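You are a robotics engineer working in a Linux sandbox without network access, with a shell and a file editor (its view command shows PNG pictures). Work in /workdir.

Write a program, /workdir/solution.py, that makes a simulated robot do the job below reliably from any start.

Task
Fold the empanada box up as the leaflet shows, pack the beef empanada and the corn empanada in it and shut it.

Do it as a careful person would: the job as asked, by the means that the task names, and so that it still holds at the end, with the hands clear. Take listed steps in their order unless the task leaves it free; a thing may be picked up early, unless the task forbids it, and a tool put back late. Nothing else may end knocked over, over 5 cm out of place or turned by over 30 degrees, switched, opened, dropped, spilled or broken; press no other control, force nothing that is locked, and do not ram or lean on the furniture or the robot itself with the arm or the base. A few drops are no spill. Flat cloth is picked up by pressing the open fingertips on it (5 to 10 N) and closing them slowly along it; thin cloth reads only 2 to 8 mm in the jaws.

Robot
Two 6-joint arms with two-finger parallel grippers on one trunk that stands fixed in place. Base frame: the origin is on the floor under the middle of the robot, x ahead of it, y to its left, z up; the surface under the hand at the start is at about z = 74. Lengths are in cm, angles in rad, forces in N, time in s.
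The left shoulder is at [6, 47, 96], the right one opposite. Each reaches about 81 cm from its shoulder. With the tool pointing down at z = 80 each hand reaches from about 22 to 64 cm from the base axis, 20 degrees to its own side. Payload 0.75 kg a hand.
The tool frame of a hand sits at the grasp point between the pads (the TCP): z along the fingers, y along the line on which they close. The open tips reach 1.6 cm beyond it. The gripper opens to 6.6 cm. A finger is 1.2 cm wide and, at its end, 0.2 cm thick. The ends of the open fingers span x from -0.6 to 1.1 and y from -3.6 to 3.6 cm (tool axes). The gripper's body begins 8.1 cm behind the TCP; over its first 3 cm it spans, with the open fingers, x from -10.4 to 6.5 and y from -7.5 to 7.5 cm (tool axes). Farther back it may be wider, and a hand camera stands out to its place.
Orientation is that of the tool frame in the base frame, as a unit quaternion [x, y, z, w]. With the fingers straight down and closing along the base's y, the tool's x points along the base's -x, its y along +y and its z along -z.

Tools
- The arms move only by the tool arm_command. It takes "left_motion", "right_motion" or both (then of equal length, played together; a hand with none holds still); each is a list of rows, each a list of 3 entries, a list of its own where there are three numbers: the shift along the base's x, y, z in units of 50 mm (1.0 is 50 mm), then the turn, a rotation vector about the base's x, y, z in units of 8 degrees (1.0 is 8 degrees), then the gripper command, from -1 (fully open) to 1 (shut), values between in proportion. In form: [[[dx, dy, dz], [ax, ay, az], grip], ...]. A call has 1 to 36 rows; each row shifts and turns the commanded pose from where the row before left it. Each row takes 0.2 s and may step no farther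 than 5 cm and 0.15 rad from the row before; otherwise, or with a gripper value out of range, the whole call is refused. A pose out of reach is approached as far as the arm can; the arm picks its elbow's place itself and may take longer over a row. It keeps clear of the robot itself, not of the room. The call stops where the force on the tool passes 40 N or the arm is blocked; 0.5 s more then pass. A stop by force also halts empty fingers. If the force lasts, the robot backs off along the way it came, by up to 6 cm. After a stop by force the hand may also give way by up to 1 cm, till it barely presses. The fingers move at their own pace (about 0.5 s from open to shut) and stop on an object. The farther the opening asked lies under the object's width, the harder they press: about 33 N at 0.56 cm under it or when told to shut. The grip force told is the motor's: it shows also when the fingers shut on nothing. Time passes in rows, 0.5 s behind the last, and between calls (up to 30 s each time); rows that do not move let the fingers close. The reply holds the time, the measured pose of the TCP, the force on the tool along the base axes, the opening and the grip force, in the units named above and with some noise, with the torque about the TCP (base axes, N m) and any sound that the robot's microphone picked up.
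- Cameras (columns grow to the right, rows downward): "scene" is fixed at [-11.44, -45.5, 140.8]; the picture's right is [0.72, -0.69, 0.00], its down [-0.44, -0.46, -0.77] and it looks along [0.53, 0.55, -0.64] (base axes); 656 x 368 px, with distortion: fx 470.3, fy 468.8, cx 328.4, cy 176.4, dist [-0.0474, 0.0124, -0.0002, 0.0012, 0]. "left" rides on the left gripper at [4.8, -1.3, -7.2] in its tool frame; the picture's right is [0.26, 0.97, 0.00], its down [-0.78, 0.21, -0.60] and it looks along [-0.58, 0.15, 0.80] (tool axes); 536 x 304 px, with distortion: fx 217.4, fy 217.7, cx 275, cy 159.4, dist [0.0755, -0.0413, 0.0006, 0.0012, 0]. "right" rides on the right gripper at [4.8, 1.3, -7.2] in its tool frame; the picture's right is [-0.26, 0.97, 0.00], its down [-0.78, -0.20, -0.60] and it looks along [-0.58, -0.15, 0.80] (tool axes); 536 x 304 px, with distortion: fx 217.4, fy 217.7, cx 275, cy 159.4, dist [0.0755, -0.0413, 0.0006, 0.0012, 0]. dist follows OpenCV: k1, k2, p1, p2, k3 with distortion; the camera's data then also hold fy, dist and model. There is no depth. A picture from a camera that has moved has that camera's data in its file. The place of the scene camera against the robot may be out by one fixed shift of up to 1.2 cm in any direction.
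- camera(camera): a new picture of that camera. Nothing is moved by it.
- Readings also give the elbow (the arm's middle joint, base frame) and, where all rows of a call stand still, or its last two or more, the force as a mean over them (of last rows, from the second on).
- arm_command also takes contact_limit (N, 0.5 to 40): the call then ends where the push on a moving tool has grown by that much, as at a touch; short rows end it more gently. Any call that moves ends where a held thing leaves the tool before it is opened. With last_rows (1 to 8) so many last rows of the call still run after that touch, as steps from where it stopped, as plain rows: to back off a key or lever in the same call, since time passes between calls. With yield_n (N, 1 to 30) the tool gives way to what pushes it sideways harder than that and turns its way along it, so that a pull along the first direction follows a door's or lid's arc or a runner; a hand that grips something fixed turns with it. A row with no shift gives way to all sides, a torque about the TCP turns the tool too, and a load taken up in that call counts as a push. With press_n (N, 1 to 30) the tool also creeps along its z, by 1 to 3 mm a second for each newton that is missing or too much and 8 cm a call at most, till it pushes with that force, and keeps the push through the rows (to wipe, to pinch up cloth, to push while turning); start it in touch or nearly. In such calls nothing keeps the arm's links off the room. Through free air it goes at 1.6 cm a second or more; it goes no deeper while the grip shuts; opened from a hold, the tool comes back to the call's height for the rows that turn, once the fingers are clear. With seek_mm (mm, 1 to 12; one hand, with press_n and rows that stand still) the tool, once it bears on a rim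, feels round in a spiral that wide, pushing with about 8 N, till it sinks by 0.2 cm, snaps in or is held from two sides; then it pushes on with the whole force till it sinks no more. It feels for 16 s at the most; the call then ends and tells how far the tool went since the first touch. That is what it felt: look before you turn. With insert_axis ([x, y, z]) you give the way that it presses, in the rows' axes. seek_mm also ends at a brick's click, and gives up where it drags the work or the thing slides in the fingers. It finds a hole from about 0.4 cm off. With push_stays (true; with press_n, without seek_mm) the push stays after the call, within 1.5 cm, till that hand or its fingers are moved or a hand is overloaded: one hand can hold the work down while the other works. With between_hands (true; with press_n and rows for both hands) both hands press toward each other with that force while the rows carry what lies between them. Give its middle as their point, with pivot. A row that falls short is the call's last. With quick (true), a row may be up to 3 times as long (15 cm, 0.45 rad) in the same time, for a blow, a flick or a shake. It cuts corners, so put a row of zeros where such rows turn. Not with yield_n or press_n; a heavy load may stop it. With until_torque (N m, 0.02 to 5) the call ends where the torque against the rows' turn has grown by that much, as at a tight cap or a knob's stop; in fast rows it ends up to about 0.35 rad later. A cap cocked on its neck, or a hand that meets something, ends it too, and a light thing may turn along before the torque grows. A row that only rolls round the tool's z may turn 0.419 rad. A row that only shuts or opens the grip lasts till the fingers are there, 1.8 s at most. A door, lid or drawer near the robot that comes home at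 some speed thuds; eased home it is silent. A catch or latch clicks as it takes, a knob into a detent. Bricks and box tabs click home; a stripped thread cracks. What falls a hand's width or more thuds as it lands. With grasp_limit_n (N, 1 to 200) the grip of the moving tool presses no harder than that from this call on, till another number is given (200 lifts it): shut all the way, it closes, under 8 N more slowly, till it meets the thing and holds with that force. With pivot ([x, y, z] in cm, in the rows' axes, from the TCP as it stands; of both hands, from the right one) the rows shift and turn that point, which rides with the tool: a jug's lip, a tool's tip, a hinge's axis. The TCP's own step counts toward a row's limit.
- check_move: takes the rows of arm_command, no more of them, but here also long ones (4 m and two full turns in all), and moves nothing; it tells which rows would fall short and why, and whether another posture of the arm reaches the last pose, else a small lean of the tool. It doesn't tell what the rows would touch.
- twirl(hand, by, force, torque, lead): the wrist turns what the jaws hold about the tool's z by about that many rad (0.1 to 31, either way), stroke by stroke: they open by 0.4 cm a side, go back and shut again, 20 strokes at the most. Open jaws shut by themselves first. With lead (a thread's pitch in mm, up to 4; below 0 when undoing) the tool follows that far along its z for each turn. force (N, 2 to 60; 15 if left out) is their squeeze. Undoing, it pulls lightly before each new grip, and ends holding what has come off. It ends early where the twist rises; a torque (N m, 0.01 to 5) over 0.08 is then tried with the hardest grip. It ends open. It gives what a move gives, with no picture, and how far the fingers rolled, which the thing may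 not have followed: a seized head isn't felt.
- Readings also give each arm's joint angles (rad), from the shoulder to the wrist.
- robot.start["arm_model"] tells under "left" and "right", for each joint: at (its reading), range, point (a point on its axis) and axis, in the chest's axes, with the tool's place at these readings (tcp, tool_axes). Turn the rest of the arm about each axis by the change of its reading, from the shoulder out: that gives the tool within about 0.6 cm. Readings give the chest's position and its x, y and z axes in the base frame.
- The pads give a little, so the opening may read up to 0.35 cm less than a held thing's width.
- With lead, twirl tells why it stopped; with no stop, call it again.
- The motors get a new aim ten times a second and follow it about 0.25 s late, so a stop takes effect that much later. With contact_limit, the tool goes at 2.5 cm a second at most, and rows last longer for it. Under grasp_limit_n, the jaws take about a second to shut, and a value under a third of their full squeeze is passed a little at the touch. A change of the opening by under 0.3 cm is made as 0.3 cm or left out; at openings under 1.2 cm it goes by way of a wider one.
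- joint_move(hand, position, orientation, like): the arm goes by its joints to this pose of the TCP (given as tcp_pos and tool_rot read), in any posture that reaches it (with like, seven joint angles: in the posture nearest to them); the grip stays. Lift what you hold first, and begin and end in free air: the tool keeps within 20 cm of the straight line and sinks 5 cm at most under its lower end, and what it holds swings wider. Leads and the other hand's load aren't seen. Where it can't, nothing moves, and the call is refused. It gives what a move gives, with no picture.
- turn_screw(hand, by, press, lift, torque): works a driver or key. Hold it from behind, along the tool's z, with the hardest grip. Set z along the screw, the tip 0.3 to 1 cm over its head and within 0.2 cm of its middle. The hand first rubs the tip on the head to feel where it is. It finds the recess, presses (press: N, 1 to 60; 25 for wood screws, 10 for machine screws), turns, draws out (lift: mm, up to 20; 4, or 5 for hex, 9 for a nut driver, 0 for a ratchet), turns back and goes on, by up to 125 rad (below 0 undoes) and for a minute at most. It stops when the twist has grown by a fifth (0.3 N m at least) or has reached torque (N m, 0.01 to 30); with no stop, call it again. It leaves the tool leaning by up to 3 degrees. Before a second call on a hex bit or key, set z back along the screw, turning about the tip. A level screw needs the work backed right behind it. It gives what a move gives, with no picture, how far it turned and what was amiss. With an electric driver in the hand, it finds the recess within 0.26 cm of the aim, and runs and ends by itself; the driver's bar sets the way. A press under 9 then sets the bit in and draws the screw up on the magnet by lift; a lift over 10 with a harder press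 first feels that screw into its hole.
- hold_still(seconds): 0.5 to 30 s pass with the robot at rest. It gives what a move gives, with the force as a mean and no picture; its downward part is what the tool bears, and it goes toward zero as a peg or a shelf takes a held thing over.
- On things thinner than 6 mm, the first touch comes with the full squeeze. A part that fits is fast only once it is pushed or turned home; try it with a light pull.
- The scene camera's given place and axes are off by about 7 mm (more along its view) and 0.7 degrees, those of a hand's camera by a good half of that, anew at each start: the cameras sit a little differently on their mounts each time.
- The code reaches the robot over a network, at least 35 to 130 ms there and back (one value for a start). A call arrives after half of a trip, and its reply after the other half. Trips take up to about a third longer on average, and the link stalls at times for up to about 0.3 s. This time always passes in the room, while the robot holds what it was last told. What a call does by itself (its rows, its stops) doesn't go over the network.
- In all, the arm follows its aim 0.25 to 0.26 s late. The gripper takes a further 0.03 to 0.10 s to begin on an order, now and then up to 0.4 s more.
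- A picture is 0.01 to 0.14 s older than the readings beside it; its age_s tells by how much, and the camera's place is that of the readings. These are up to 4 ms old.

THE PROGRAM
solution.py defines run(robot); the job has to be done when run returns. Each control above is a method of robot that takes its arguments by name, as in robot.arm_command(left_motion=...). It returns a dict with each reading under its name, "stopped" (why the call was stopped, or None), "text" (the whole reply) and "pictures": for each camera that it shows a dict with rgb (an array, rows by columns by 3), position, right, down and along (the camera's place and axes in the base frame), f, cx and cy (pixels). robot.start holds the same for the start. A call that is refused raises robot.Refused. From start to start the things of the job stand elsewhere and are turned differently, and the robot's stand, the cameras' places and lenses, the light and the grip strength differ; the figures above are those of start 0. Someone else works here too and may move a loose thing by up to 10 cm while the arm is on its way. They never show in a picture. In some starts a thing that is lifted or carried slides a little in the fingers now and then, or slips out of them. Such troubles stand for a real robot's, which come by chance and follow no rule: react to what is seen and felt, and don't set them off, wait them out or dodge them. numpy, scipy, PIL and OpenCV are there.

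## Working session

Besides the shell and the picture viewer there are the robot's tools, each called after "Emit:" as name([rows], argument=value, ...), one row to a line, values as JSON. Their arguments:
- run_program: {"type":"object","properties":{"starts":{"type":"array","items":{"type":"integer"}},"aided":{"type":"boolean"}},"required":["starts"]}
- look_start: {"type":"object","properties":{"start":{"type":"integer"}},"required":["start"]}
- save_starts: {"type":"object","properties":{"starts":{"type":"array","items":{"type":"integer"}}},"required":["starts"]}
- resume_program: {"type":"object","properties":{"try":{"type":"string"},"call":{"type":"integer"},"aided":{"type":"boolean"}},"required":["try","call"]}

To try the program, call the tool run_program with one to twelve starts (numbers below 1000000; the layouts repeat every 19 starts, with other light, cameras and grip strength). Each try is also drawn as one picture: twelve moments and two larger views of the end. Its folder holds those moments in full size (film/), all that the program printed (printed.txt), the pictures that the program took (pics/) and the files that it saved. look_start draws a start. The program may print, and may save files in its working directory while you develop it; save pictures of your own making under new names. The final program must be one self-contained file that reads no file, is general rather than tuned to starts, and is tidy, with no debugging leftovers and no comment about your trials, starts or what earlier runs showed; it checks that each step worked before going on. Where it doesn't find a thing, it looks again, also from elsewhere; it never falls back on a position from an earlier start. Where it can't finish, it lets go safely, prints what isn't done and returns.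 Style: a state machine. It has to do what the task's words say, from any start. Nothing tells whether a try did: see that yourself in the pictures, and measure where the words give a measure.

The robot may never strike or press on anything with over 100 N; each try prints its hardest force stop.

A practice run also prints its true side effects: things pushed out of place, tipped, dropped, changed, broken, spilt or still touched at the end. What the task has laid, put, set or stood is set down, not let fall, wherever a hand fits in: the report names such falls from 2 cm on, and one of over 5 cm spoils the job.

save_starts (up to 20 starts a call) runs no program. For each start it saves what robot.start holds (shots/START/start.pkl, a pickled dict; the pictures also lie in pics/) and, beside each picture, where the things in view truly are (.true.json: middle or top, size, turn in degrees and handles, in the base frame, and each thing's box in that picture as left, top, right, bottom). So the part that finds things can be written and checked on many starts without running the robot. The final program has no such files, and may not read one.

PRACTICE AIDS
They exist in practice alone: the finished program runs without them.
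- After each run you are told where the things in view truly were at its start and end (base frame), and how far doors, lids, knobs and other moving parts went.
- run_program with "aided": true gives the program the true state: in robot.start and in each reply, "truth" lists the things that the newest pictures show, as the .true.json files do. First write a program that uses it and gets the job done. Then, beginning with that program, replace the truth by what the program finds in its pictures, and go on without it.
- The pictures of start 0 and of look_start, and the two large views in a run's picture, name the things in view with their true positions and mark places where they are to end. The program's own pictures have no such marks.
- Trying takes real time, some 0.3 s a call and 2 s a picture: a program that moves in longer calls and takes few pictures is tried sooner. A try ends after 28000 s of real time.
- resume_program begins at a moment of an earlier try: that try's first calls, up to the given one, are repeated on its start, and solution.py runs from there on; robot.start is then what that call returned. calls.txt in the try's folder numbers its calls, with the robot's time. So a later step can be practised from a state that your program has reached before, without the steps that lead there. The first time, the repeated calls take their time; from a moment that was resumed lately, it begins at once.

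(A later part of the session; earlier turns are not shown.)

```bash
cd /workdir && cat src/c_motion.py src/e_plan.py
```

```text
# ---------------------------------------------------------------- moving

FULL_SQUEEZE = 200


class Trouble(Exception):
    """A step did not go as it should."""


class NoWay(Trouble):
    """A hand cannot get there; nothing has been moved."""


class Path:
    """True tool poses, one per row, each with a jaw gap and the force that the tool is to exert."""

    def __init__(self, arm, origin=ZERO, axes=np.eye(3)):
        self.arm, self.origin, self.axes, self.keys = arm, origin, axes, []
        p, R = arm.aim()
        self.p, self.R = (p - origin) @ axes, axes.T @ R
        self.gap, self.push, self.pivot = arm.gap, arm.push @ axes, arm.pivot

    def put(self, point, R, pivot=None, gap=None, push=None):
        """One row that puts `pivot` (tool frame), where the push acts, at `point`."""
        self.pivot = self.pivot if pivot is None else pivot
        self.gap = self.gap if gap is None else gap
        self.push = self.push if push is None else vec(push)
        self.p, self.R = point - R @ self.pivot, R
        self.keys.append((self.origin + self.axes @ self.p, self.axes @ R, self.gap,
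                          self.axes @ self.push, self.pivot))
        return self

    def to(self, point=None, R=None, pivot=None, gap=None, push=None, step=2.5, twist=0.1, rows=1):
        """A straight line of the pivot, with an even turn and an even change of the push."""
        pivot = self.pivot if pivot is None else pivot
        start, axes, force = self.p + self.R @ pivot, self.R, self.push
        shift = ZERO if point is None else point - start
        rotation = ZERO if R is None else rotvec(R @ axes.T)
        more = ZERO if push is None else vec(push) - force
        rows = int(np.ceil(max(rows, norm(shift) / step, norm(rotation) / twist)))
        for share in np.arange(1, rows + 1) / rows:
            self.put(start + share * shift, turn(share * rotation) @ axes, pivot, gap, force + share * more)
        return self

    def by(self, shift, **options):
        return self.to(self.p + self.R @ self.pivot + shift, **options)


class Arm:
    """Turns true poses into rows, making up for the joints' friction, sag and softness."""

    def __init__(self, hand, belief):
        self.hand, self.belief = hand, belief
        self.gap, self.push, self.pivot, self.mounted, self.view = OPEN, ZERO, TIP, False, None
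        self.unsure = False  # after a stop the commanded pose is only known roughly

    def read(self, reply):
        self.read_p = vec(reply[self.hand + '_tcp_pos'])
        self.read_R = Rotation.from_quat(reply[self.hand + '_tool_rot']).as_matrix()
        self.q = inverse(self.hand, self.read_p, self.read_R)
        listed = np.delete(vec(reply[self.hand + '_joint angles']), 2)
        if not np.abs(self.q - listed).max() < 0.02:
            self.q = listed
        self.opening, self.force = reply[self.hand + '_opening'], vec(reply[self.hand + '_ft_force'])

    def pose(self):
        return self.belief.tool(self.hand, self.q)

    def point(self, pivot=TIP):
        p, R = self.pose()
        return p + R @ pivot

    def holds_card(self):
        return 0.08 < self.opening < 0.5

    def aim(self):
        return self.belief.tool(self.hand, self.aim_q)

    def lag(self, q):
        """How far the joints sag, and how far friction holds them back."""
        weight = gravity_torques(self.hand, q)
        return (-weight * vec(0, 0.0029, 0.0024, 0.013, 0.027, 0),
                vec(0.0045, 0.003 + 0.0013 * abs(weight[1]), 0.0075, 0.0025, 0.0018, 0.004))

    def settle(self, commanded=None):
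        """Aim at where the arm now is; `commanded` is the pose that the robot holds, if that has changed."""
        self.commanded = self.commanded if commanded is None else commanded
        self.aim_q, self.push = self.q, ZERO
        sag, band = self.lag(self.q)
        lead = np.nan_to_num(inverse(self.hand, *self.commanded) - self.q) - sag
        self.friction = np.clip(lead / band, -1, 1)
        self.rest = lead - band * self.friction

    def row(self, p, R, gap, push, pivot):
        """Shift and turn of the commanded pose that bring the tool to this true pose with this push."""
        self.key = p, R, gap, push, pivot
        q = self.belief.joints(self.hand, p, R)
        moved = q - self.aim_q
        self.friction = np.clip(self.friction + moved / 0.001, -1, 1)
        self.rest = self.rest * np.exp(-np.abs(moved) / 0.02)
        sag, band = self.lag(q)
        p, R, points, axes = linkage(self.hand, q)
        torques = np.cross(axes, p + R @ pivot - points) @ push / 100
        p, R = linkage(self.hand, q + sag + band * self.friction + self.rest + torques / JOINT_STIFFNESS)[:2]
        shift, rotation = p - self.commanded[0], rotvec(R @ self.commanded[1].T)
        self.commanded, self.aim_q, self.gap, self.push, self.pivot = (p, R), q, gap, push, pivot
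        return shift, rotation, 1 - 2 * gap / OPEN


class Rig:
    """The robot's two arms and three cameras."""

    def __init__(self, robot):
        self.robot, self.belief, self.room, self.wary = robot, Belief(), Room(), True
        self.clicks, self.squeeze, self.dead_ends = 0, FULL_SQUEEZE, []
        self.setbacks = defaultdict(list)  # for each kind of step and part, the stances in which it went wrong
        self.arms = {hand: Arm(hand, self.belief) for hand in SIGN}
        self.left, self.right = self.arms['left'], self.arms['right']
        self.read(robot.start)
        for arm in self.arms.values():
            arm.settle((arm.read_p, arm.read_R))

    def read(self, reply):
        self.reply = reply
        self.clicks += sum(line.count('click') for line in reply['text'].splitlines() if 'heard' in line)
        for arm in self.arms.values():
            arm.read(reply)

    def view(self, camera, picture=None):
        view = View(picture or self.robot.camera(camera=camera)['pictures'][camera])
        view.camera = camera
        if camera in self.arms:
            arm = self.arms[camera]
            view.joints, view.mount = arm.q, (arm.read_R.T @ view.R, (view.t - arm.read_p) @ arm.read_R)
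        self.hide_hands(view)
        if self.room.table is not None:
            R, eye = self.belief.camera(view)
            pixels = np.indices(view.light.shape)[::-1].reshape(2, -1).T
            view.backdrop = self.room.bare_table(eye, view.rays(pixels, R)).reshape(view.light.shape)
        return view

    def hide_hands(self, view):
        """Blank out the parts of a view that show the robot's hands."""
        R, t = self.belief.camera(view)
        mask = np.zeros(view.light.shape, np.uint8)
        for arm in self.arms.values():
            p, axes = arm.pose()
            if arm.hand == view.camera:
                for side in (1, -1):
                    corners = (FINGER_HULL + arm.opening / 2 * EY) * [1, side, 1]
                    pixels = view.project(p + corners @ axes.T, R, t)[0]
                    cv2.fillConvexPoly(mask, cv2.convexHull(pixels.round().astype(np.int32)), 1)
            else:
                pixels, depth = view.project(hand_balls(p, axes, arm.opening), R, t)
                for pixel, distance, radius in zip(pixels, depth, RADII):
                    if distance > 2 * radius:
                        cv2.circle(mask, pixel.round().astype(int).tolist(), int(view.focal[0] * radius / distance), 1, -1)
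        view.blank_out(mask)

    def path(self, arm):
        """A new path for this arm, in the box frame."""
        return Path(arm, *on_table(self.belief.pose))

    def on_box(self, point):
        origin, axes = on_table(self.belief.pose)
        return (point - origin) @ axes

    def play(self, *paths, holding=False):
        """Play paths together; raises Trouble where one is out of reach or is cut short.

        Card that leaves the fingers ends the paths only if a hand was meant to be `holding` it.
        """
        length = max(len(path.keys) for path in paths)
        keys = {path.arm: path.keys + path.keys[-1:] * (length - len(path.keys)) for path in paths}
        for arm, own in keys.items():
            q = self.belief.joints(arm.hand, *(vec([key[k] for key in own]) for k in (0, 1)), sag=False)
            if joint_margin(q, JOINT_SPARE).min() < 0:
                raise NoWay(f'out of the {arm.hand} arm\'s reach')
        for _ in range(6):
            pressing = {arm: arm.key for arm in self.arms.values() if arm not in keys and arm.push.any()}
            done = self.send(keys)
            if done is None:
                return
            for arm in self.arms.values() if self.reply['stopped'] else keys:
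                arm.settle(linkage(arm.hand, arm.q + arm.lag(arm.q)[0])[:2])
                arm.unsure = True
            if holding or 'left the tool' not in (self.reply['stopped'] or ''):
                break
            keys, length = {arm: own[done:] for arm, own in keys.items()}, length - done
            keys.update({arm: [key] * length for arm, key in pressing.items()})
        raise Trouble(self.reply['stopped'] or 'a move fell short')

    def send(self, keys):
        """Command the arms through these keys; None if all went well, else how many were done."""
        rows, numbers = {arm.hand + '_motion': [] for arm in keys}, []
        for number, moment in enumerate(zip(*keys.values())):
            steps = [arm.row(*key) for arm, key in zip(keys, moment)]
            parts = 1 + int(max(max(norm(shift) / 4.8, norm(rotation) / 0.143) for shift, rotation, _ in steps))
            numbers += [number] * parts
            for motion, (shift, rotation, grip) in zip(rows.values(), steps):
                motion += [[(shift / 5 / parts).tolist(), (deg(rotation) / 8 / parts).tolist(), float(grip)]] * parts
        for first in range(0, len(numbers), 36):
            motions = {name: motion[first:first + 36] for name, motion in rows.items()}
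            self.read(self.robot.arm_command(**motions, grasp_limit_n=self.squeeze))
            if self.reply['stopped'] or 'out of reach' in self.reply['text']:
                row = re.search(r'row (\d+)', self.reply['stopped'] or '')
                return numbers[min(first + (int(row[1]) - 1 if row else 35), len(numbers) - 1)]
        return None

    def wait(self, seconds):
        self.read(self.robot.hold_still(seconds=seconds))

    def jump(self, arm, q):
        """A move by the joints through free air, which also fixes the commanded pose."""
        p, R = linkage(arm.hand, q)[:2]
        self.read(self.robot.joint_move(hand=arm.hand, position=p.tolist(), like=np.insert(q, 2, 0).tolist(),
                                        orientation=Rotation.from_matrix(R).as_quat().tolist()))
        arm.settle((p, R))
        arm.unsure = False

    def clearance(self, points):
        """Distance of points from the table, the things on it and the standing parts of the box."""
        gaps = np.minimum(self.room.clearance(points), points[..., 2] - TABLE)
        if self.belief.has_box:
            gaps = np.minimum(gaps, cKDTree(standing_points(self.belief.angles)).query(self.on_box(points))[0])
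        return gaps

    def leeway(self, arm, joints, gap):
        """The least gap between a hand at these joint angles and the things round it or the other arm."""
        other = self.arms[OTHER[arm.hand]]
        balls = vec([hand_balls(*self.belief.tool(arm.hand, q), gap) for q in joints])
        gaps = self.clearance(balls)
        balls = np.concatenate([balls, [forearm_balls(arm.hand, q) for q in joints]], 1)
        others = np.concatenate([hand_balls(*other.pose(), other.gap), forearm_balls(other.hand, other.q)])
        radii = np.concatenate([RADII, [3.3] * 4])
        return min((gaps - RADII).min(), apart(balls, radii, others[None], radii).min())

    def travel(self, arm, p, R, gap=OPEN, pivot=TIP):
        """Through free air to a tool pose in the base frame, by the lowest way that keeps clear."""
        (p0, R0), best = arm.aim(), None
        for rise, drop in ((0, 0), (3, 3), (0, 8), (8, 0), (8, 8), (14, 14), (20, 20)):
            level = max(p0[2] + rise, p[2] + drop)
            stops = vec([arm.aim_q, self.belief.joints(arm.hand, vec(*p0[:2], level if rise else p0[2]), R0),
                         self.belief.joints(arm.hand, vec(*p[:2], level if drop else p[2]), R),
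                         self.belief.joints(arm.hand, p, R)])
            if joint_margin(stops[1:], JOINT_SPARE).min() < 0:
                continue
            joints = np.concatenate([np.linspace(a, b, 2 + int(np.abs((b - a) * [18, 18, 14, 9, 9, 8]).max()))[1:]
                                     for a, b in zip(stops, stops[1:]) if np.abs(b - a).max() > 0.02]
                                    + [stops[-1:]])
            leeway = min(self.leeway(arm, joints, max(gap, arm.gap)), 2.5)
            if best is None or leeway > best[0] + 0.3:
                best = leeway, joints
            if leeway >= 2.2:
                break
        if best is None or best[0] < min(0, self.leeway(arm, [arm.aim_q], max(gap, arm.gap)) - 0.3):
            raise NoWay(f'no free way for the {arm.hand} hand')
        path = Path(arm)
        for q in best[1]:
            there, axes = self.belief.tool(arm.hand, q)
            path.put(there + axes @ pivot, axes, pivot, gap, ZERO)
        self.play(path)
        if arm.unsure or np.abs((arm.q - arm.aim_q) * [1.5, 1.5, 1.2, 1, 1, 1]).max() > 0.022:
            self.jump(arm, arm.aim_q)
            self.play(Path(arm).to(p + R @ pivot, R, rows=2))

    def approach(self, arm, point, R, pivot, gap):
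        """Travel till `pivot` is at a point of the box frame, if need be by way of the parking place."""
        origin, axes = on_table(self.belief.pose)
        goal = origin + axes @ (point - R @ pivot), axes @ R, gap, pivot
        try:
            self.travel(arm, *goal)
        except NoWay:
            park(self, arm)
            self.travel(arm, *goal)


# ---------------------------------------------------------------- choosing where the hands go
# Scores are 0 at the limit of what can be done and 1 where it is comfortable.

OTHER = {'left': 'right', 'right': 'left'}
HOLD_FORCE = 26.0


def on_table(pose):
    """Origin and axes of a box at pose (x, y, yaw)."""
    return vec(pose[0], pose[1], TABLE), turn_z(pose[2])


def tool_keys(stops):
    """Tool poses and gaps from stops that each give a point, the tool's axes, its pivot at that point, and the gap."""
    return [(point - R @ pivot, R, gap) for point, R, pivot, gap in stops]


class Poses:
    """Tool poses in the box frame; the last axis runs over the moments of one stroke."""

    def __init__(self, strokes):
        self.p, self.R, self.gap = (vec([[key[k] for key in keys] for keys in strokes]) for k in range(3))
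        self.balls = hand_balls(self.p, self.R, self.gap)
        self.above_table = (self.balls[..., 2] - RADII)[..., BODY].min((1, 2))

    def comfort(self, rig, hand, pose, spare=0.0, among=slice(None)):
        """How well an arm reaches each stroke and keeps clear of the room, with the box at `pose`."""
        origin, axes = on_table(pose)
        q = rig.belief.joints(hand, origin + self.p[among] @ axes.T, axes @ self.R[among], sag=False)
        score = np.minimum((joint_margin(q).min(-1) - 0.02 - spare) / 0.12, self.above_table[among] / 1.5)
        score[(np.abs(np.diff(q, axis=1)) > np.pi).any((1, 2))] = -1
        near = score > 0
        gaps = rig.room.clearance(origin + self.balls[among][near] @ axes.T) - RADII
        score[near] = np.minimum(score[near], (gaps.min((1, 2)) - 0.5) / 2.5)
        return score


class Hold:
    """Fingertips pressed on a spot of the box."""

    force, entry = HOLD_FORCE, 3 * UP

    def __init__(self, spot, R, lean, gap):
        self.spot, self.R, self.lean, self.gap = spot, R, lean, gap
        self.pivot = TIP - 0.5 * EX * np.sign(np.round(R[2, 0], 2))
        self.keys = tool_keys([(spot, R, self.pivot, gap)])


def clear_of(holds, standing):
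    balls = Poses([hold.keys for hold in holds]).balls[:, 0]
    free = (cKDTree(standing).query(balls)[0] - RADII).min(1) > 0.7
    return [hold for hold, ok in zip(holds, free) if ok]


def holds_on(panels, standing):
    """Ways to press both open fingertips on these flat panels, clear of the standing ones."""
    outlines = [OUTLINE[INDEX[name]] for name in panels]
    spots = vec([(x, y, 2 * HALF) for x in np.arange(-9.9, 10, 3.3) for y in np.arange(-15.3, 26, 2.9)])
    holds = []
    for heading in rad(np.arange(0, 360, 30)):
        toward = turn_z(heading) @ EX
        across = np.cross(toward, UP)
        rim = spots[:, None, :2] + vec([a * 4.2 * across + b * 0.9 * toward for a in (1, -1) for b in (1, -1)])[:, :2]
        inside = (np.min([beyond_outline(outline, rim) for outline in outlines], 0) < 0).all(1)
        for lean in (-18, 5, 20, 31, 40):
            R = tool_axes(leaning(toward, lean), -across)
            holds += [Hold(spot, R, lean, OPEN) for spot in spots[inside]]
    return clear_of(holds, standing)


def holds_from_behind(standing):
    """Ways to press the shut fingertips on the floor, reaching in between the back ears."""
    return clear_of([Hold(vec(x, y, 2 * HALF), tool_axes(leaning(turn_z(rad(skew)) @ -EY, lean), closing), lean, 0)
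                     for x in (-2, 0, 2) for y in (2, 3.5, 5) for skew in range(-45, 46, 15) for lean in (20, 31, 40)
                     for closing in (np.cross(turn_z(rad(skew)) @ EY, UP), -np.cross(turn_z(rad(skew)) @ EY, UP), UP, -UP)],
                    standing)


class Job:
    """A step done by one hand while the other presses the box on the table.

    A subclass gives `ways` to do it, their `keys` (tool poses) and `load` (the twist on the holding hand), and the
    `outcome`: the angles at which it leaves hinges, of which the `watched` ones are to be looked at afterwards.
    """

    home, outcome, watched, close_looks = vec(39, 25, np.pi), {}, (), True

    def prepare(self, holds):
        self.holds = holds
        self.work = Poses([self.keys(way) for way in self.ways])
        self.hold = Poses([hold.keys for hold in holds])
        gaps = apart(self.hold.balls[:, -1], RADII, self.work.balls.reshape(len(self.ways), -1, 3),
                     np.tile(RADII, self.work.p.shape[1])).T
        spots = vec([hold.spot for hold in holds])
        twist = vec([self.load(way, spots) for way in self.ways])
        self.together = np.minimum((gaps - 1.0) / 3.0, (125 - twist) / 70)
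        self.merit = (vec([self.like(way) for way in self.ways])[:, None] - twist / 500
                      - vec([abs(hold.lean) for hold in holds]) / 400)

    def like(self, way):
        return 0.0

    def liking(self, rig, hand):
        """The merit of each way with each hold, less for those that have gone wrong before."""
        liking = self.merit
        for _, way, hold in (stance for stance in rig.setbacks[type(self), self.name] if stance[0] == hand):
            liking = liking - 0.2 * np.add.outer(vec([other == way for other in self.ways]),
                                                 vec([norm(other.spot - hold.spot) < 1 for other in self.holds]))
        return liking

    def stance(self, rig, pose, least=0.0):
        """The best (score, working hand, way, hold) with the box at `pose`; None if all score under `least`."""
        best = None
        for hand in SIGN:
            work = self.work.comfort(rig, hand, pose)
            for name, arm, way, spot in rig.dead_ends:
                if (name, arm) == (self.name, hand) and way in self.ways and norm((pose - spot) * [1, 1, 15]) < 2.5:
                    work[self.ways.index(way)] = 0
            ways = np.flatnonzero(work > least)
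            holds = np.flatnonzero((self.together[ways] > least).any(0))
            if len(holds) == 0:
                continue
            hold = self.hold.comfort(rig, OTHER[hand], pose, 0.06, holds)
            score = np.minimum(np.minimum(work[ways, None], hold), self.together[np.ix_(ways, holds)])
            liked = np.where(score > least, np.minimum(score, 1) + self.liking(rig, hand)[np.ix_(ways, holds)], -np.inf)
            i, j = np.unravel_index(liked.argmax(), liked.shape)
            if score[i, j] > least and (best is None or liked[i, j] > best[0]):
                best = (liked[i, j], min(score[i, j], 1), hand, self.ways[ways[i]], self.holds[holds[j]])
        return best and best[1:]

    def take_hold(self, rig, holder, hold):
        """Set the holding hand down, and trim its push till the force reads as it should."""
        self.press = -hold.force / 4 * UP
        path = rig.path(holder).to(hold.spot + hold.entry / 5, hold.R)
        rig.play(path.to(hold.spot, push=self.press, rows=4).to(rows=2))
        for share in (0.8, 1.0) if hold.force else ():
            excess = holder.force @ path.axes - share * hold.force * UP
            self.press = self.press + np.clip(excess, -16, 16)
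            rig.play(rig.path(holder).to(push=self.press, rows=2).to(rows=2))

    def run(self, rig, hand, way, hold):
        arm, holder, self.taken = rig.arms[hand], rig.arms[OTHER[hand]], hold
        park(rig, arm)
        rig.approach(holder, hold.spot + hold.entry, hold.R, hold.pivot, hold.gap)
        check_box(rig, holder, self.close_looks)
        self.take_hold(rig, holder, hold)
        rig.approach(arm, *self.hover(way))
        check_box(rig, arm, self.close_looks)
        self.perform(rig, arm, holder, way)
        rig.belief.expect_angles(self.outcome)
        park(rig, arm)
        rig.play(rig.path(holder).to(push=ZERO, rows=2).by(4 * UP))
```

```bash
cd /workdir && cat src/j_main.py && cat devtools.py && cat lg
```

```text
# ---------------------------------------------------------------- the job, state by state

class GiveUp(Exception):
    """A step has failed too often."""


class OutOfReach(Trouble):
    """There is no place for the box at which the hands can do a step."""


def let_go(rig):
    """Take the load off both hands, open them, and draw them back out of the box."""
    for arm in sorted(rig.arms.values(), key=lambda arm: arm.push[2], reverse=True):
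        gap = min(max(arm.gap, arm.opening + 2.0), OPEN) if arm.opening > 0.08 else arm.gap
        for way in (-arm.aim()[1][:, 2], UP) if norm(arm.aim()[0] - PARKED[arm.hand]) > 3 else ():
            try:
                rig.play(Path(arm).to(gap=gap, push=ZERO, rows=3).by(6 * way, step=1.0))
                break
            except Trouble:
                continue
    rig.squeeze = FULL_SQUEEZE
    for _ in range(2):
        for arm in rig.arms.values():
            try:
                park(rig, arm)
            except Trouble:
                continue


class Packer:
    """The state machine. Each state does one piece of work, or finds that none is left, and names the next state."""

    WORK = {'survey': 'find the box', 'sides': 'fold up the sides', 'ears': 'fold in the ears',
            'front': 'lock the front wall', 'lid': 'lift the lid', 'wings': 'fold the wings',
            'flap': 'fold the flap', 'back': 'raise the back wall', 'pack': 'pack the empanadas', 'shut': 'shut the box'}
    MOST_TRIES, MOST_TROUBLES, GOOD_ENOUGH = 5, 8, 0.55

    def __init__(self, robot):
        self.rig, self.state = Rig(robot), 'survey'
        self.tries, self.troubles, self.started = Counter(), Counter(), set()
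        self.doubtful, self.other_shape, self.packed = None, {}, []

    def run(self):
        while self.state != 'done':
            try:
                self.state = self.step()
            except (Trouble, GiveUp, self.rig.robot.Refused) as trouble:
                print(f'{self.state}: {trouble}')
                let_go(self.rig)
                self.troubles[self.state] += 1
                if isinstance(trouble, GiveUp) or self.troubles[self.state] >= self.MOST_TROUBLES:
                    left = list(self.WORK)[list(self.WORK).index(self.state):]
                    print('Not done:', ', '.join(self.WORK[state] for state in left))
                    return
                self.doubtful = (self.doubtful or []) if self.state != 'survey' else None
                self.rig.wary = not isinstance(trouble, Moved)
        park(self.rig, *self.rig.arms.values())
        print('The box is folded, packed and shut.')

    def step(self):
        self.look_again()
        return getattr(self, self.state)()

    def look_again(self):
        """Look at the box, if anything has happened to it; if it is lost, the last step may have ended otherwise."""
        if self.doubtful is None:
            return
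        belief, before = self.rig.belief, self.rig.belief.pose
        try:
            inspect(self.rig, self.doubtful)
        except Lost:
            shape, self.other_shape = self.other_shape, {name: belief.angle(name) for name in self.other_shape}
            belief.expect_angles(shape)
            raise
        self.rig.wary |= norm(belief.pose - before) > 1.5
        self.doubtful, self.other_shape = None, {}

    def short_of(self, name, degrees):
        """Whether a hinge is still short of an angle; a little less will do after each try."""
        return self.rig.belief.angle(name) < degrees - 3 * self.tries[name]

    def choose(self, jobs, also=None):
        """The job that is easiest now, with its stance; first moves the box if none is easy enough."""
        rig = self.rig

        def best(pose, least=0.0):
            options = [(*stance, job) for job in jobs for stance in [job.stance(rig, pose, least)] if stance]
            return max(options, default=(0,),
                       key=lambda option: option[0] - 0.2 * len(rig.setbacks[type(option[-1]), option[-1].name]))

        def suits(pose, least):
            score = best(pose, least)[0]
            return min(score, 0.5 + 0.5 * (also.stance(rig, pose) or (0,))[0]) if score and also else score

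        for _ in range(4):
            score = best(rig.belief.pose)[0]
            move = score < self.GOOD_ENOUGH and plan_move(rig, suits, score + 0.15 * (score > 0), jobs[0].home)
            if not move:
                break
            self.doubtful = []
            move_box(rig, *move)
            self.look_again()
        score, *stance = best(rig.belief.pose)
        if not score:
            raise OutOfReach(f'the hands cannot get at the {jobs[0].name}')
        return stance

    def do(self, *jobs, also=None):
        *stance, job = self.choose(jobs, also)
        if self.tries[job.name] >= self.MOST_TRIES:
            raise GiveUp(f'the {job.name} does not come right')
        before, self.other_shape = {name: self.rig.belief.angle(name) for name in job.outcome}, job.outcome
        try:
            job.run(self.rig, *stance)
        except NoWay:
            self.rig.dead_ends.append((job.name, *stance[:2], self.rig.belief.pose))
            raise
        except Trouble as trouble:
            self.rig.setbacks[type(job), job.name] += [] if isinstance(trouble, Moved) else [stance]
            raise
        finally:
            self.doubtful = job.watched
        self.tries[job.name] += 1
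        self.troubles.clear()
        self.rig.wary, self.other_shape = True, before
        self.look_again()
        return job

    def survey(self):
        survey(self.rig)
        return 'sides'

    def sides(self):
        angles = self.rig.belief.angles
        jobs = [Fold('side' + end, angles) for end in '+-' if end in self.started and self.short_of('side' + end, 77)]
        jobs += [SideStart(ear + end, angles) for end in '+-' if end not in self.started
                 for ear in ('back ear', 'front ear')]
        if not jobs:
            self.tries -= Counter({name: self.MOST_TRIES for name in NAMES if 'ear' in name})
            return 'ears'
        job = self.do(*jobs)
        if isinstance(job, SideStart):
            self.started.add(job.name[-1])
        elif self.rig.belief.angle(job.name) < 20:
            self.started.remove(job.name[-1])
        return 'sides'

    def ears(self):
        jobs = [Ear(ear + end, self.rig.belief.angles) for ear, least in (('front ear', 62), ('back ear', 81))
                for end in '+-' if self.short_of(ear + end, least)]
        if not jobs:
            return 'front'
        self.do(*jobs)
        return 'ears'

    def front(self):
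        belief = self.rig.belief
        front, curl = belief.angle('front'), belief.angle('top') + belief.angle('inner')
        if front > 80 and curl > 160:
            belief.expect_angles(FrontRoll.LATCHED, 0.5)
            return 'lid'
        creased = 'top' in self.started and front + curl > (125 if front > 40 else 70)
        try:
            self.do((FrontRoll if creased else TopCrease)(belief.angles))
            self.started.add('top')
        except OutOfReach:
            if self.lid() == 'wings':  # with its lid up the box is shorter and can go nearer to the other hand
                raise
        return 'front'

    def lid(self):
        if self.rig.belief.angle('back') + self.rig.belief.angle('lid') > 30:
            return 'wings'
        self.do(LidLift(self.rig.belief.angles))
        return 'lid'

    def wings(self):
        jobs = [(WingTwist if self.rig.belief.angle(name) < 55 else WingPinch)(name, self.rig.belief.angles)
                for name in ('wing+', 'wing-') if self.short_of(name, 90)]
        if not jobs:
            return 'flap'
        self.do(*jobs)
        return 'wings'

    def flap(self):
        self.do(FlapTwist(self.rig.belief.angles))
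        return 'flap' if self.short_of('back', 12) else 'back'

    def back(self):
        self.do(BackWall(self.rig.belief.angles))
        return 'back' if self.short_of('back', 30) else 'pack'

    def loose_pastry(self):
        """An empanada that is not in the tray yet."""
        rig = self.rig
        board = [] if rig.room.board is None else [rig.room.board]
        for spot in (*board, *LOOKOUTS['right'], rig.belief.pose - (0, 12, 0)):
            view = look_down(rig, rig.right, spot)
            if board:
                pose, score = locate_board(rig.belief, [view], board[0], (12, 12, 0.5))
                rig.room.board = pose if score > 0.55 else rig.room.board
            for pose in find_pastries(rig, view):
                if not in_tray(rig, pose):
                    return pose
        raise Trouble('no empanada was found')

    def pack(self):
        rig = self.rig
        if self.tries['empanada'] or self.troubles['pack']:
            view = look_down(rig, rig.right, rig.belief.pose)
            self.packed = [pose for pose in find_pastries(rig, view) if in_tray(rig, pose)]
        good = [pose for pose in self.packed if well_packed(rig, pose)]
        if len(good) == 2:
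            return 'shut'
        askew = [pose for pose in self.packed if not well_packed(rig, pose)]
        pastry = askew[0] if askew else self.loose_pastry()
        taken = [np.sign(rig.on_box(vec(*pose[:2], TABLE))[0]) for pose in good + askew[1:]]
        job = Pack(rig, pastry, [half for half in (1, -1) if half not in taken])
        if askew and not job.stance(rig, rig.belief.pose):
            if len(self.packed) == 2:
                return 'shut'
            job = Pack(rig, self.loose_pastry(), [-np.sign(rig.on_box(vec(*pastry[:2], TABLE))[0])])
        self.do(job, also=Shut(rig.belief.angles))
        return 'pack'

    def shut(self):
        self.do(Shut(self.rig.belief.angles))
        back, lid = self.rig.belief.angle('back'), self.rig.belief.angle('lid')
        return 'done' if back > 76 and back + lid > 173 else 'shut'


def run(robot):
    Packer(robot).run()
"development only: logging, snapshots, truth"
import sys,os,glob,pickle,types,time,re,traceback
def load(parts=None):
    m=types.ModuleType('sol'); sys.modules['sol']=m
    for f in sorted(glob.glob('/workdir/src/[a-y]_*.py')): exec(compile(open(f).read(),f,'exec'),m.__dict__)
    return m
S=load(); globals().update({k:v for k,v in S.__dict__.items() if not k.startswith('__')})
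TN={'front':'front wall','top':'wall top','inner':'inner wall','back':'back wall','lid':'lid','flap':'lid flap','side+':'right side','side-':'left side','front ear+':'right front ear','front ear-':'left front ear','back ear+':'right back ear','back ear-':'left back ear','wing+':'right lid wing','wing-':'left lid wing'}
SH={'front':'F','top':'T','inner':'I','back':'B','lid':'L','flap':'Fl','side+':'S+','side-':'S-','front ear+':'Ef+','front ear-':'Ef-','back ear+':'Eb+','back ear-':'Eb-','wing+':'W+','wing-':'W-'}
r1=lambda x,n=1:np.round(np.asarray(x,float),n).tolist()
class Spy:
    "wraps the robot: counts calls, keeps the newest truth, logs"
    def __init__(s,robot,n=0): s._r=robot; s.n=n; s.start=robot.start; s.Refused=robot.Refused; s.T={}; s.last={}; s.t=0; s.f=open('log.txt','w'); s.note(robot.start); s.tag=''; s.t=0
    def note(s,r):
        s.fresh={t['name']:t for t in r.get('truth',[]) or []}; s.T.update(s.fresh); s.t=r.get('time_s',s.t)
    def log(s,*a): print(*a,file=s.f,flush=True)
    def ang(s,n): return s.T.get('empanada box '+TN[n],{}).get('now',0)
    def pose(s): b=s.T['empanada box']; return b['centre'][0],b['centre'][1],rad(b['yaw'])
    def state(s,names=None):
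        b=s.fresh.get('empanada box'); o=f"{b['centre'][0]},{b['centre'][1]},{b['yaw']:.0f}"+(f" z{b['centre'][2]-74.15:.1f}" if b['centre'][2]>74.25 else '')+(f" t{b['tilt']}" if b['tilt'] else '') if b else 'box?'
        last=s.last; now={n:(lambda a:round(a,1) if abs(a)<6 and abs(a)>0.45 else round(a))(s.fresh['empanada box '+t]['now']) for n,t in TN.items() if 'empanada box '+t in s.fresh}
        s.last={**last,**now}; return o+' '+' '.join(f'{SH[n]}={a}' for n,a in now.items() if a!=last.get(n,0))
    def __getattr__(s,k):
        def call(**kw):
            r=getattr(s._r,k)(**kw); s.n+=1; s.note(r); return r
        return call
def sheet(ims,cols,path='/workdir/v/a.png'):
    h,w=ims[0].shape[:2]; ims=[cv2.resize(i,(w,h)) for i in ims]
    while len(ims)%cols: ims.append(np.zeros_like(ims[0]))
    cv2.imwrite(path,np.vstack([np.hstack(ims[i:i+cols]) for i in range(0,len(ims),cols)]))
def draw(view,m,sc=1):
    im=cv2.resize(view.rgb[...,::-1].astype(np.uint8),None,fx=sc,fy=sc,interpolation=cv2.INTER_CUBIC)
    if m is not None:
        for uv,k,ok,h in zip(m.pixels,m.kind,m.matched,m.hidden):
            if ok or not h: cv2.circle(im,tuple(np.round((uv+0.5)*sc-0.5).astype(int).tolist()),1,[(0,255,0),(255,255,0),(255,0,255)][k] if ok else (0,0,255),-1)
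    return im
def light(view):
    if view is None: return None
    v=View.__new__(View); v.__dict__.update({k:view.__dict__[k] for k in ('R','t','focal','centre','size','covered','mount','camera','joints')}); return v
class DevRig(Rig):
    def __init__(s,robot,n=0):
        s.spy=Spy(robot,n); super().__init__(s.spy); s.log=s.spy.log; s.keep=True
    def play(s,*paths,tag='',**kw):
        err=None
        try: super().play(*paths,**kw)
        except Trouble as e: err=e
        if isinstance(err,NoWay):
            for p in paths:
                q=s.belief.joints(p.arm.hand,vec([k[0] for k in p.keys]),vec([k[1] for k in p.keys]),sag=False); m=joint_margin(q); k=m.argmin(); s.log('NOWAY',p.arm.hand,k,len(m),r1(q[k],2),r1(p.keys[k][0]))
        o=f'{s.spy.n} {tag or sys._getframe(1).f_code.co_name}'
        if o.endswith('travel') and not err: return
        for p in paths:
            a=p.arm; P,R=a.pose(); P2,R2=a.aim(); e=(P+R@a.pivot-P2-R2@a.pivot)@p.axes
            o+=f" |{a.hand[0]} e{r1(e,2)} {deg(norm(rotvec(R@R2.T))):.1f} F{r1(vec(s.reply[a.hand+'_ft_force'])@p.axes,0)}".replace('.0,',',').replace('.0]',']').replace(', ',',')+(f" o{a.opening}/{s.reply[a.hand+'_finger_force']:.0f}" if a.opening<6.5 and a.opening>0.03 else '')
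        ex=[l for l in s.reply['text'].split('\n') if l and not l.startswith(('time_s','left_','right_','chest','left joints','right joints','stops so far'))]
        s.log(o,'|',s.spy.state(),*ex,*([f'TROUBLE {err}'] if err else []))
        if err: raise err
    def send(s,keys):
        d=super().send(keys)
        if d is not None: s.log(s.spy.n,'STOP at key',d,s.reply['stopped'],s.spy.state())
        return d
    def wait(s,t): super().wait(t); s.log(s.spy.n,'wait',s.spy.state())
    def jump(s,arm,q): s.log(s.spy.n,'JUMP',arm.hand,r1(arm.q-q,3)); super().jump(arm,q)
    def view(s,camera,picture=None):
        if picture is None:
            picture=s.robot.camera(camera=camera)['pictures'][camera]
        v=super().view(camera,picture); v.n=s.spy.n
        pickle.dump(dict(pic=picture,camera=camera,joints=getattr(v,'joints',None),mount=getattr(v,'mount',None),belief=s.belief,room=s.room,hands={h:(a.q,a.opening) for h,a in s.arms.items()},truth=s.spy.fresh,T=s.spy.T),open(f'v{v.n:03d}_{camera}.pkl','wb'))
        cv2.imwrite(f'p{v.n:03d}_{camera}.png',picture['rgb'][:,:,::-1])
        return v
    def errors(s):
        b=s.belief; t=s.spy.T.get('empanada box')
        if not t: return f'box{r1(b.pose[:2])},{deg(b.pose[2]):.0f} '+' '.join(f'{SH[n]}~{b.angle(n):.0f}' for n in TN if abs(b.angle(n))>4)
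        return f"err{r1(b.pose[:2]-t['centre'][:2])},{deg(wrap(b.pose[2]-rad(t['yaw']))):.1f} "+' '.join(f'{SH[n]}~{b.angle(n):.0f}({s.spy.ang(n):.0f})' for n in TN if abs(b.angle(n)-s.spy.ang(n))>4)

ORIG={k:getattr(S,k) for k in ('match_box','inspect','check_box','move_box','find_pastries','survey')}
def hook(g):
    def match(belief,view,guess=None):
        p0=belief.pose; ok=ORIG['match_box'](belief,view,guess); m=view.marks; d=belief.pose-p0
        if m is not None and hasattr(m,'pixels'): cv2.imwrite(f'p{view.n:03d}_{view.camera}.png',draw(view,m))
        g.log(' ',view.n,'fit',view.camera[0],'ok' if ok else 'BAD',f'{m.matched.sum()}/{(~m.hidden).sum()}' if m is not None else '',f'd{r1(d[:2],2)},{deg(d[2]):.1f}'); return ok
    def told(name):
        def call(rig,*a):
            t=time.process_time()
            try: return ORIG[name](rig,*a)
            finally: g.log(g.spy.n,name.upper(),g.errors(),'|',g.spy.state(),f'cpu{time.process_time()-t:.0f}')
        return call
    def move(rig,h,route):
        g.log(f'MOVE {h.hand} {"press" if h.pressed else "grip"} {r1(h.point)} to {r1(route[-1][:2])},{deg(route[-1][2]):.0f} in {len(route)}'); return ORIG['move_box'](rig,h,route)
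    def past(rig,view):
        f=ORIG['find_pastries'](rig,view); g.log(' ',view.n,'pastries',[(r1(p[:2]),round(deg(p[2]))) for p in f],'true',[(t['centre'],t['yaw']) for n,t in g.spy.fresh.items() if n.endswith('empanada')]); return f
    S.match_box=match; S.move_box=move; S.find_pastries=past
    for k in ('inspect','check_box','survey'): setattr(S,k,told(k))
class Halt(BaseException): pass
class DevPacker(Packer):
    def __init__(s,robot,resume=None,stop=None,rig=None):
        S.Rig=lambda r:(rig or DevRig)(r,resume[1] if resume else 0); super().__init__(robot); g=s.rig; hook(g); s.snaps={}; s.stop=stop
        if resume:
            s.snaps={k:v for k,v in pickle.load(open(glob.glob(f'/workdir/runs/{resume[0]}*')[0]+'/snaps.pkl','rb')).items() if k<=resume[1]}
            own,rg=pickle.loads(s.snaps[resume[1]]); s.__dict__.update(own); g.spy.T=rg.pop('T'); g.__dict__.update(rg); g.left,g.right=g.arms['left'],g.arms['right']; g.read(robot.start)
            for a in g.arms.values(): g.jump(a,a.aim_q)
    def snap(s):
        g=s.rig
        for a in g.arms.values(): a.view=light(a.view)
        s.snaps[g.spy.n]=pickle.dumps(({k:v for k,v in s.__dict__.items() if k not in('rig','snaps','stop')},dict(T=g.spy.T,**{k:getattr(g,k) for k in ('belief','room','wary','clicks','squeeze','arms')})))
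        pickle.dump(s.snaps,open('snaps.pkl','wb'))
    def step(s):
        s.rig.log(f'== {s.rig.spy.n} {s.state} t={s.rig.spy.t:.0f} wall={time.time()-T0:.0f} cpu={time.process_time():.0f}'); s.snap()
        if s.stop and s.stop(s): raise Halt
        try: return super().step()
        except (Trouble,GiveUp) as e: s.rig.log(f'!! {s.state}: {type(e).__name__} {e} @',*(f.name for f in traceback.extract_tb(e.__traceback__)[2:])); raise
    def choose(s,jobs,also=None):
        t=time.process_time(); r=super().choose(jobs,also); hand,way,hold,job=r; b=s.rig.belief
        s.rig.log(f'JOB {type(job).__name__} {job.name} {job.stance(s.rig,b.pose)[0]:.2f} {hand} {way} hold',hold and (r1(hold.spot[:2]),hold.lean),f'at {r1(b.pose[:2])},{deg(b.pose[2]):.0f} cpu{time.process_time()-t:.0f}'); return r
T0=time.time()
def nearest(robot,cands):
    def d(c):
        rg=pickle.loads(pickle.load(open(glob.glob(f'/workdir/runs/{c[0]}*')[0]+'/snaps.pkl','rb'))[c[1]])[1]
        return sum(norm(a.read_p-robot.start[h+'_tcp_pos']) for h,a in rg['arms'].items())
    return min(cands,key=d)
def drive(robot,resume=None,stop=None,rig=None,fix=None):
    if isinstance(resume,list): resume=nearest(robot,resume); print(resume)
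    p=DevPacker(robot,resume,stop,rig); fix and fix(p)
    try: p.run()
    except Halt: pass
    except Exception: p.rig.log(traceback.format_exc()); raise
    p.rig.log(f'END {p.state} t={p.rig.spy.t:.0f} wall={time.time()-T0:.0f} cpu={time.process_time():.0f}'); return p
#!/bin/bash
# lg RUN [from-regex]: terse log
grep -v " fit \|JUMP\|take_hold\|CHECK_BOX\|move_box\| run |\|let_go" /workdir/runs/$1*/log.txt | sed -n "/${2:-.}/,\$p" | sed 's/ (the readings are from after the stop); the commanded pose is now the measured one//g; s/; the commanded pose is now the measured one//g' | cut -c1-${W:-165}
```

```bash
cd /workdir && ls runs | tail -12 && grep -n '^==' runs/066_start11/log.txt | tail -30; grep -n '^==' runs/066_start4/log.txt | tail -30
```

```text
063_start4
063_start9
064_start9
065_start9
066_start11
066_start13
066_start14
066_start17
066_start2
066_start3
066_start4
066_start7
1:== 0 survey t=0 wall=0 cpu=0
19:== 28 sides t=85 wall=107 cpu=12
59:== 69 sides t=190 wall=283 cpu=21
69:== 77 sides t=207 wall=307 cpu=23
99:== 108 sides t=299 wall=474 cpu=29
130:== 139 sides t=388 wall=632 cpu=39
165:== 175 sides t=495 wall=810 cpu=48
166:== 175 ears t=495 wall=810 cpu=48
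184:== 194 ears t=563 wall=930 cpu=51
201:== 212 ears t=632 wall=1052 cpu=54
218:== 230 ears t=700 wall=1173 cpu=57
235:== 248 ears t=774 wall=1305 cpu=59
236:== 248 front t=774 wall=1305 cpu=59
274:== 283 front t=897 wall=1522 cpu=90
302:== 307 front t=1001 wall=1699 cpu=118
338:== 343 front t=1136 wall=1950 cpu=130
383:== 390 front t=1248 wall=2185 cpu=140
423:== 431 front t=1345 wall=2374 cpu=141
471:== 481 front t=1458 wall=2585 cpu=152
512:== 522 front t=1559 wall=2785 cpu=159
550:== 561 front t=1652 wall=2970 cpu=163
593:== 607 front t=1753 wall=3164 cpu=167
1:== 0 survey t=0 wall=0 cpu=1
20:== 31 sides t=93 wall=113 cpu=12
41:== 52 sides t=161 wall=240 cpu=17
80:== 90 sides t=263 wall=428 cpu=24
97:== 108 sides t=328 wall=540 cpu=27
100:== 110 sides t=338 wall=551 cpu=29
106:== 115 sides t=350 wall=567 cpu=32
112:== 120 sides t=361 wall=582 cpu=36
118:== 125 sides t=372 wall=598 cpu=39
```

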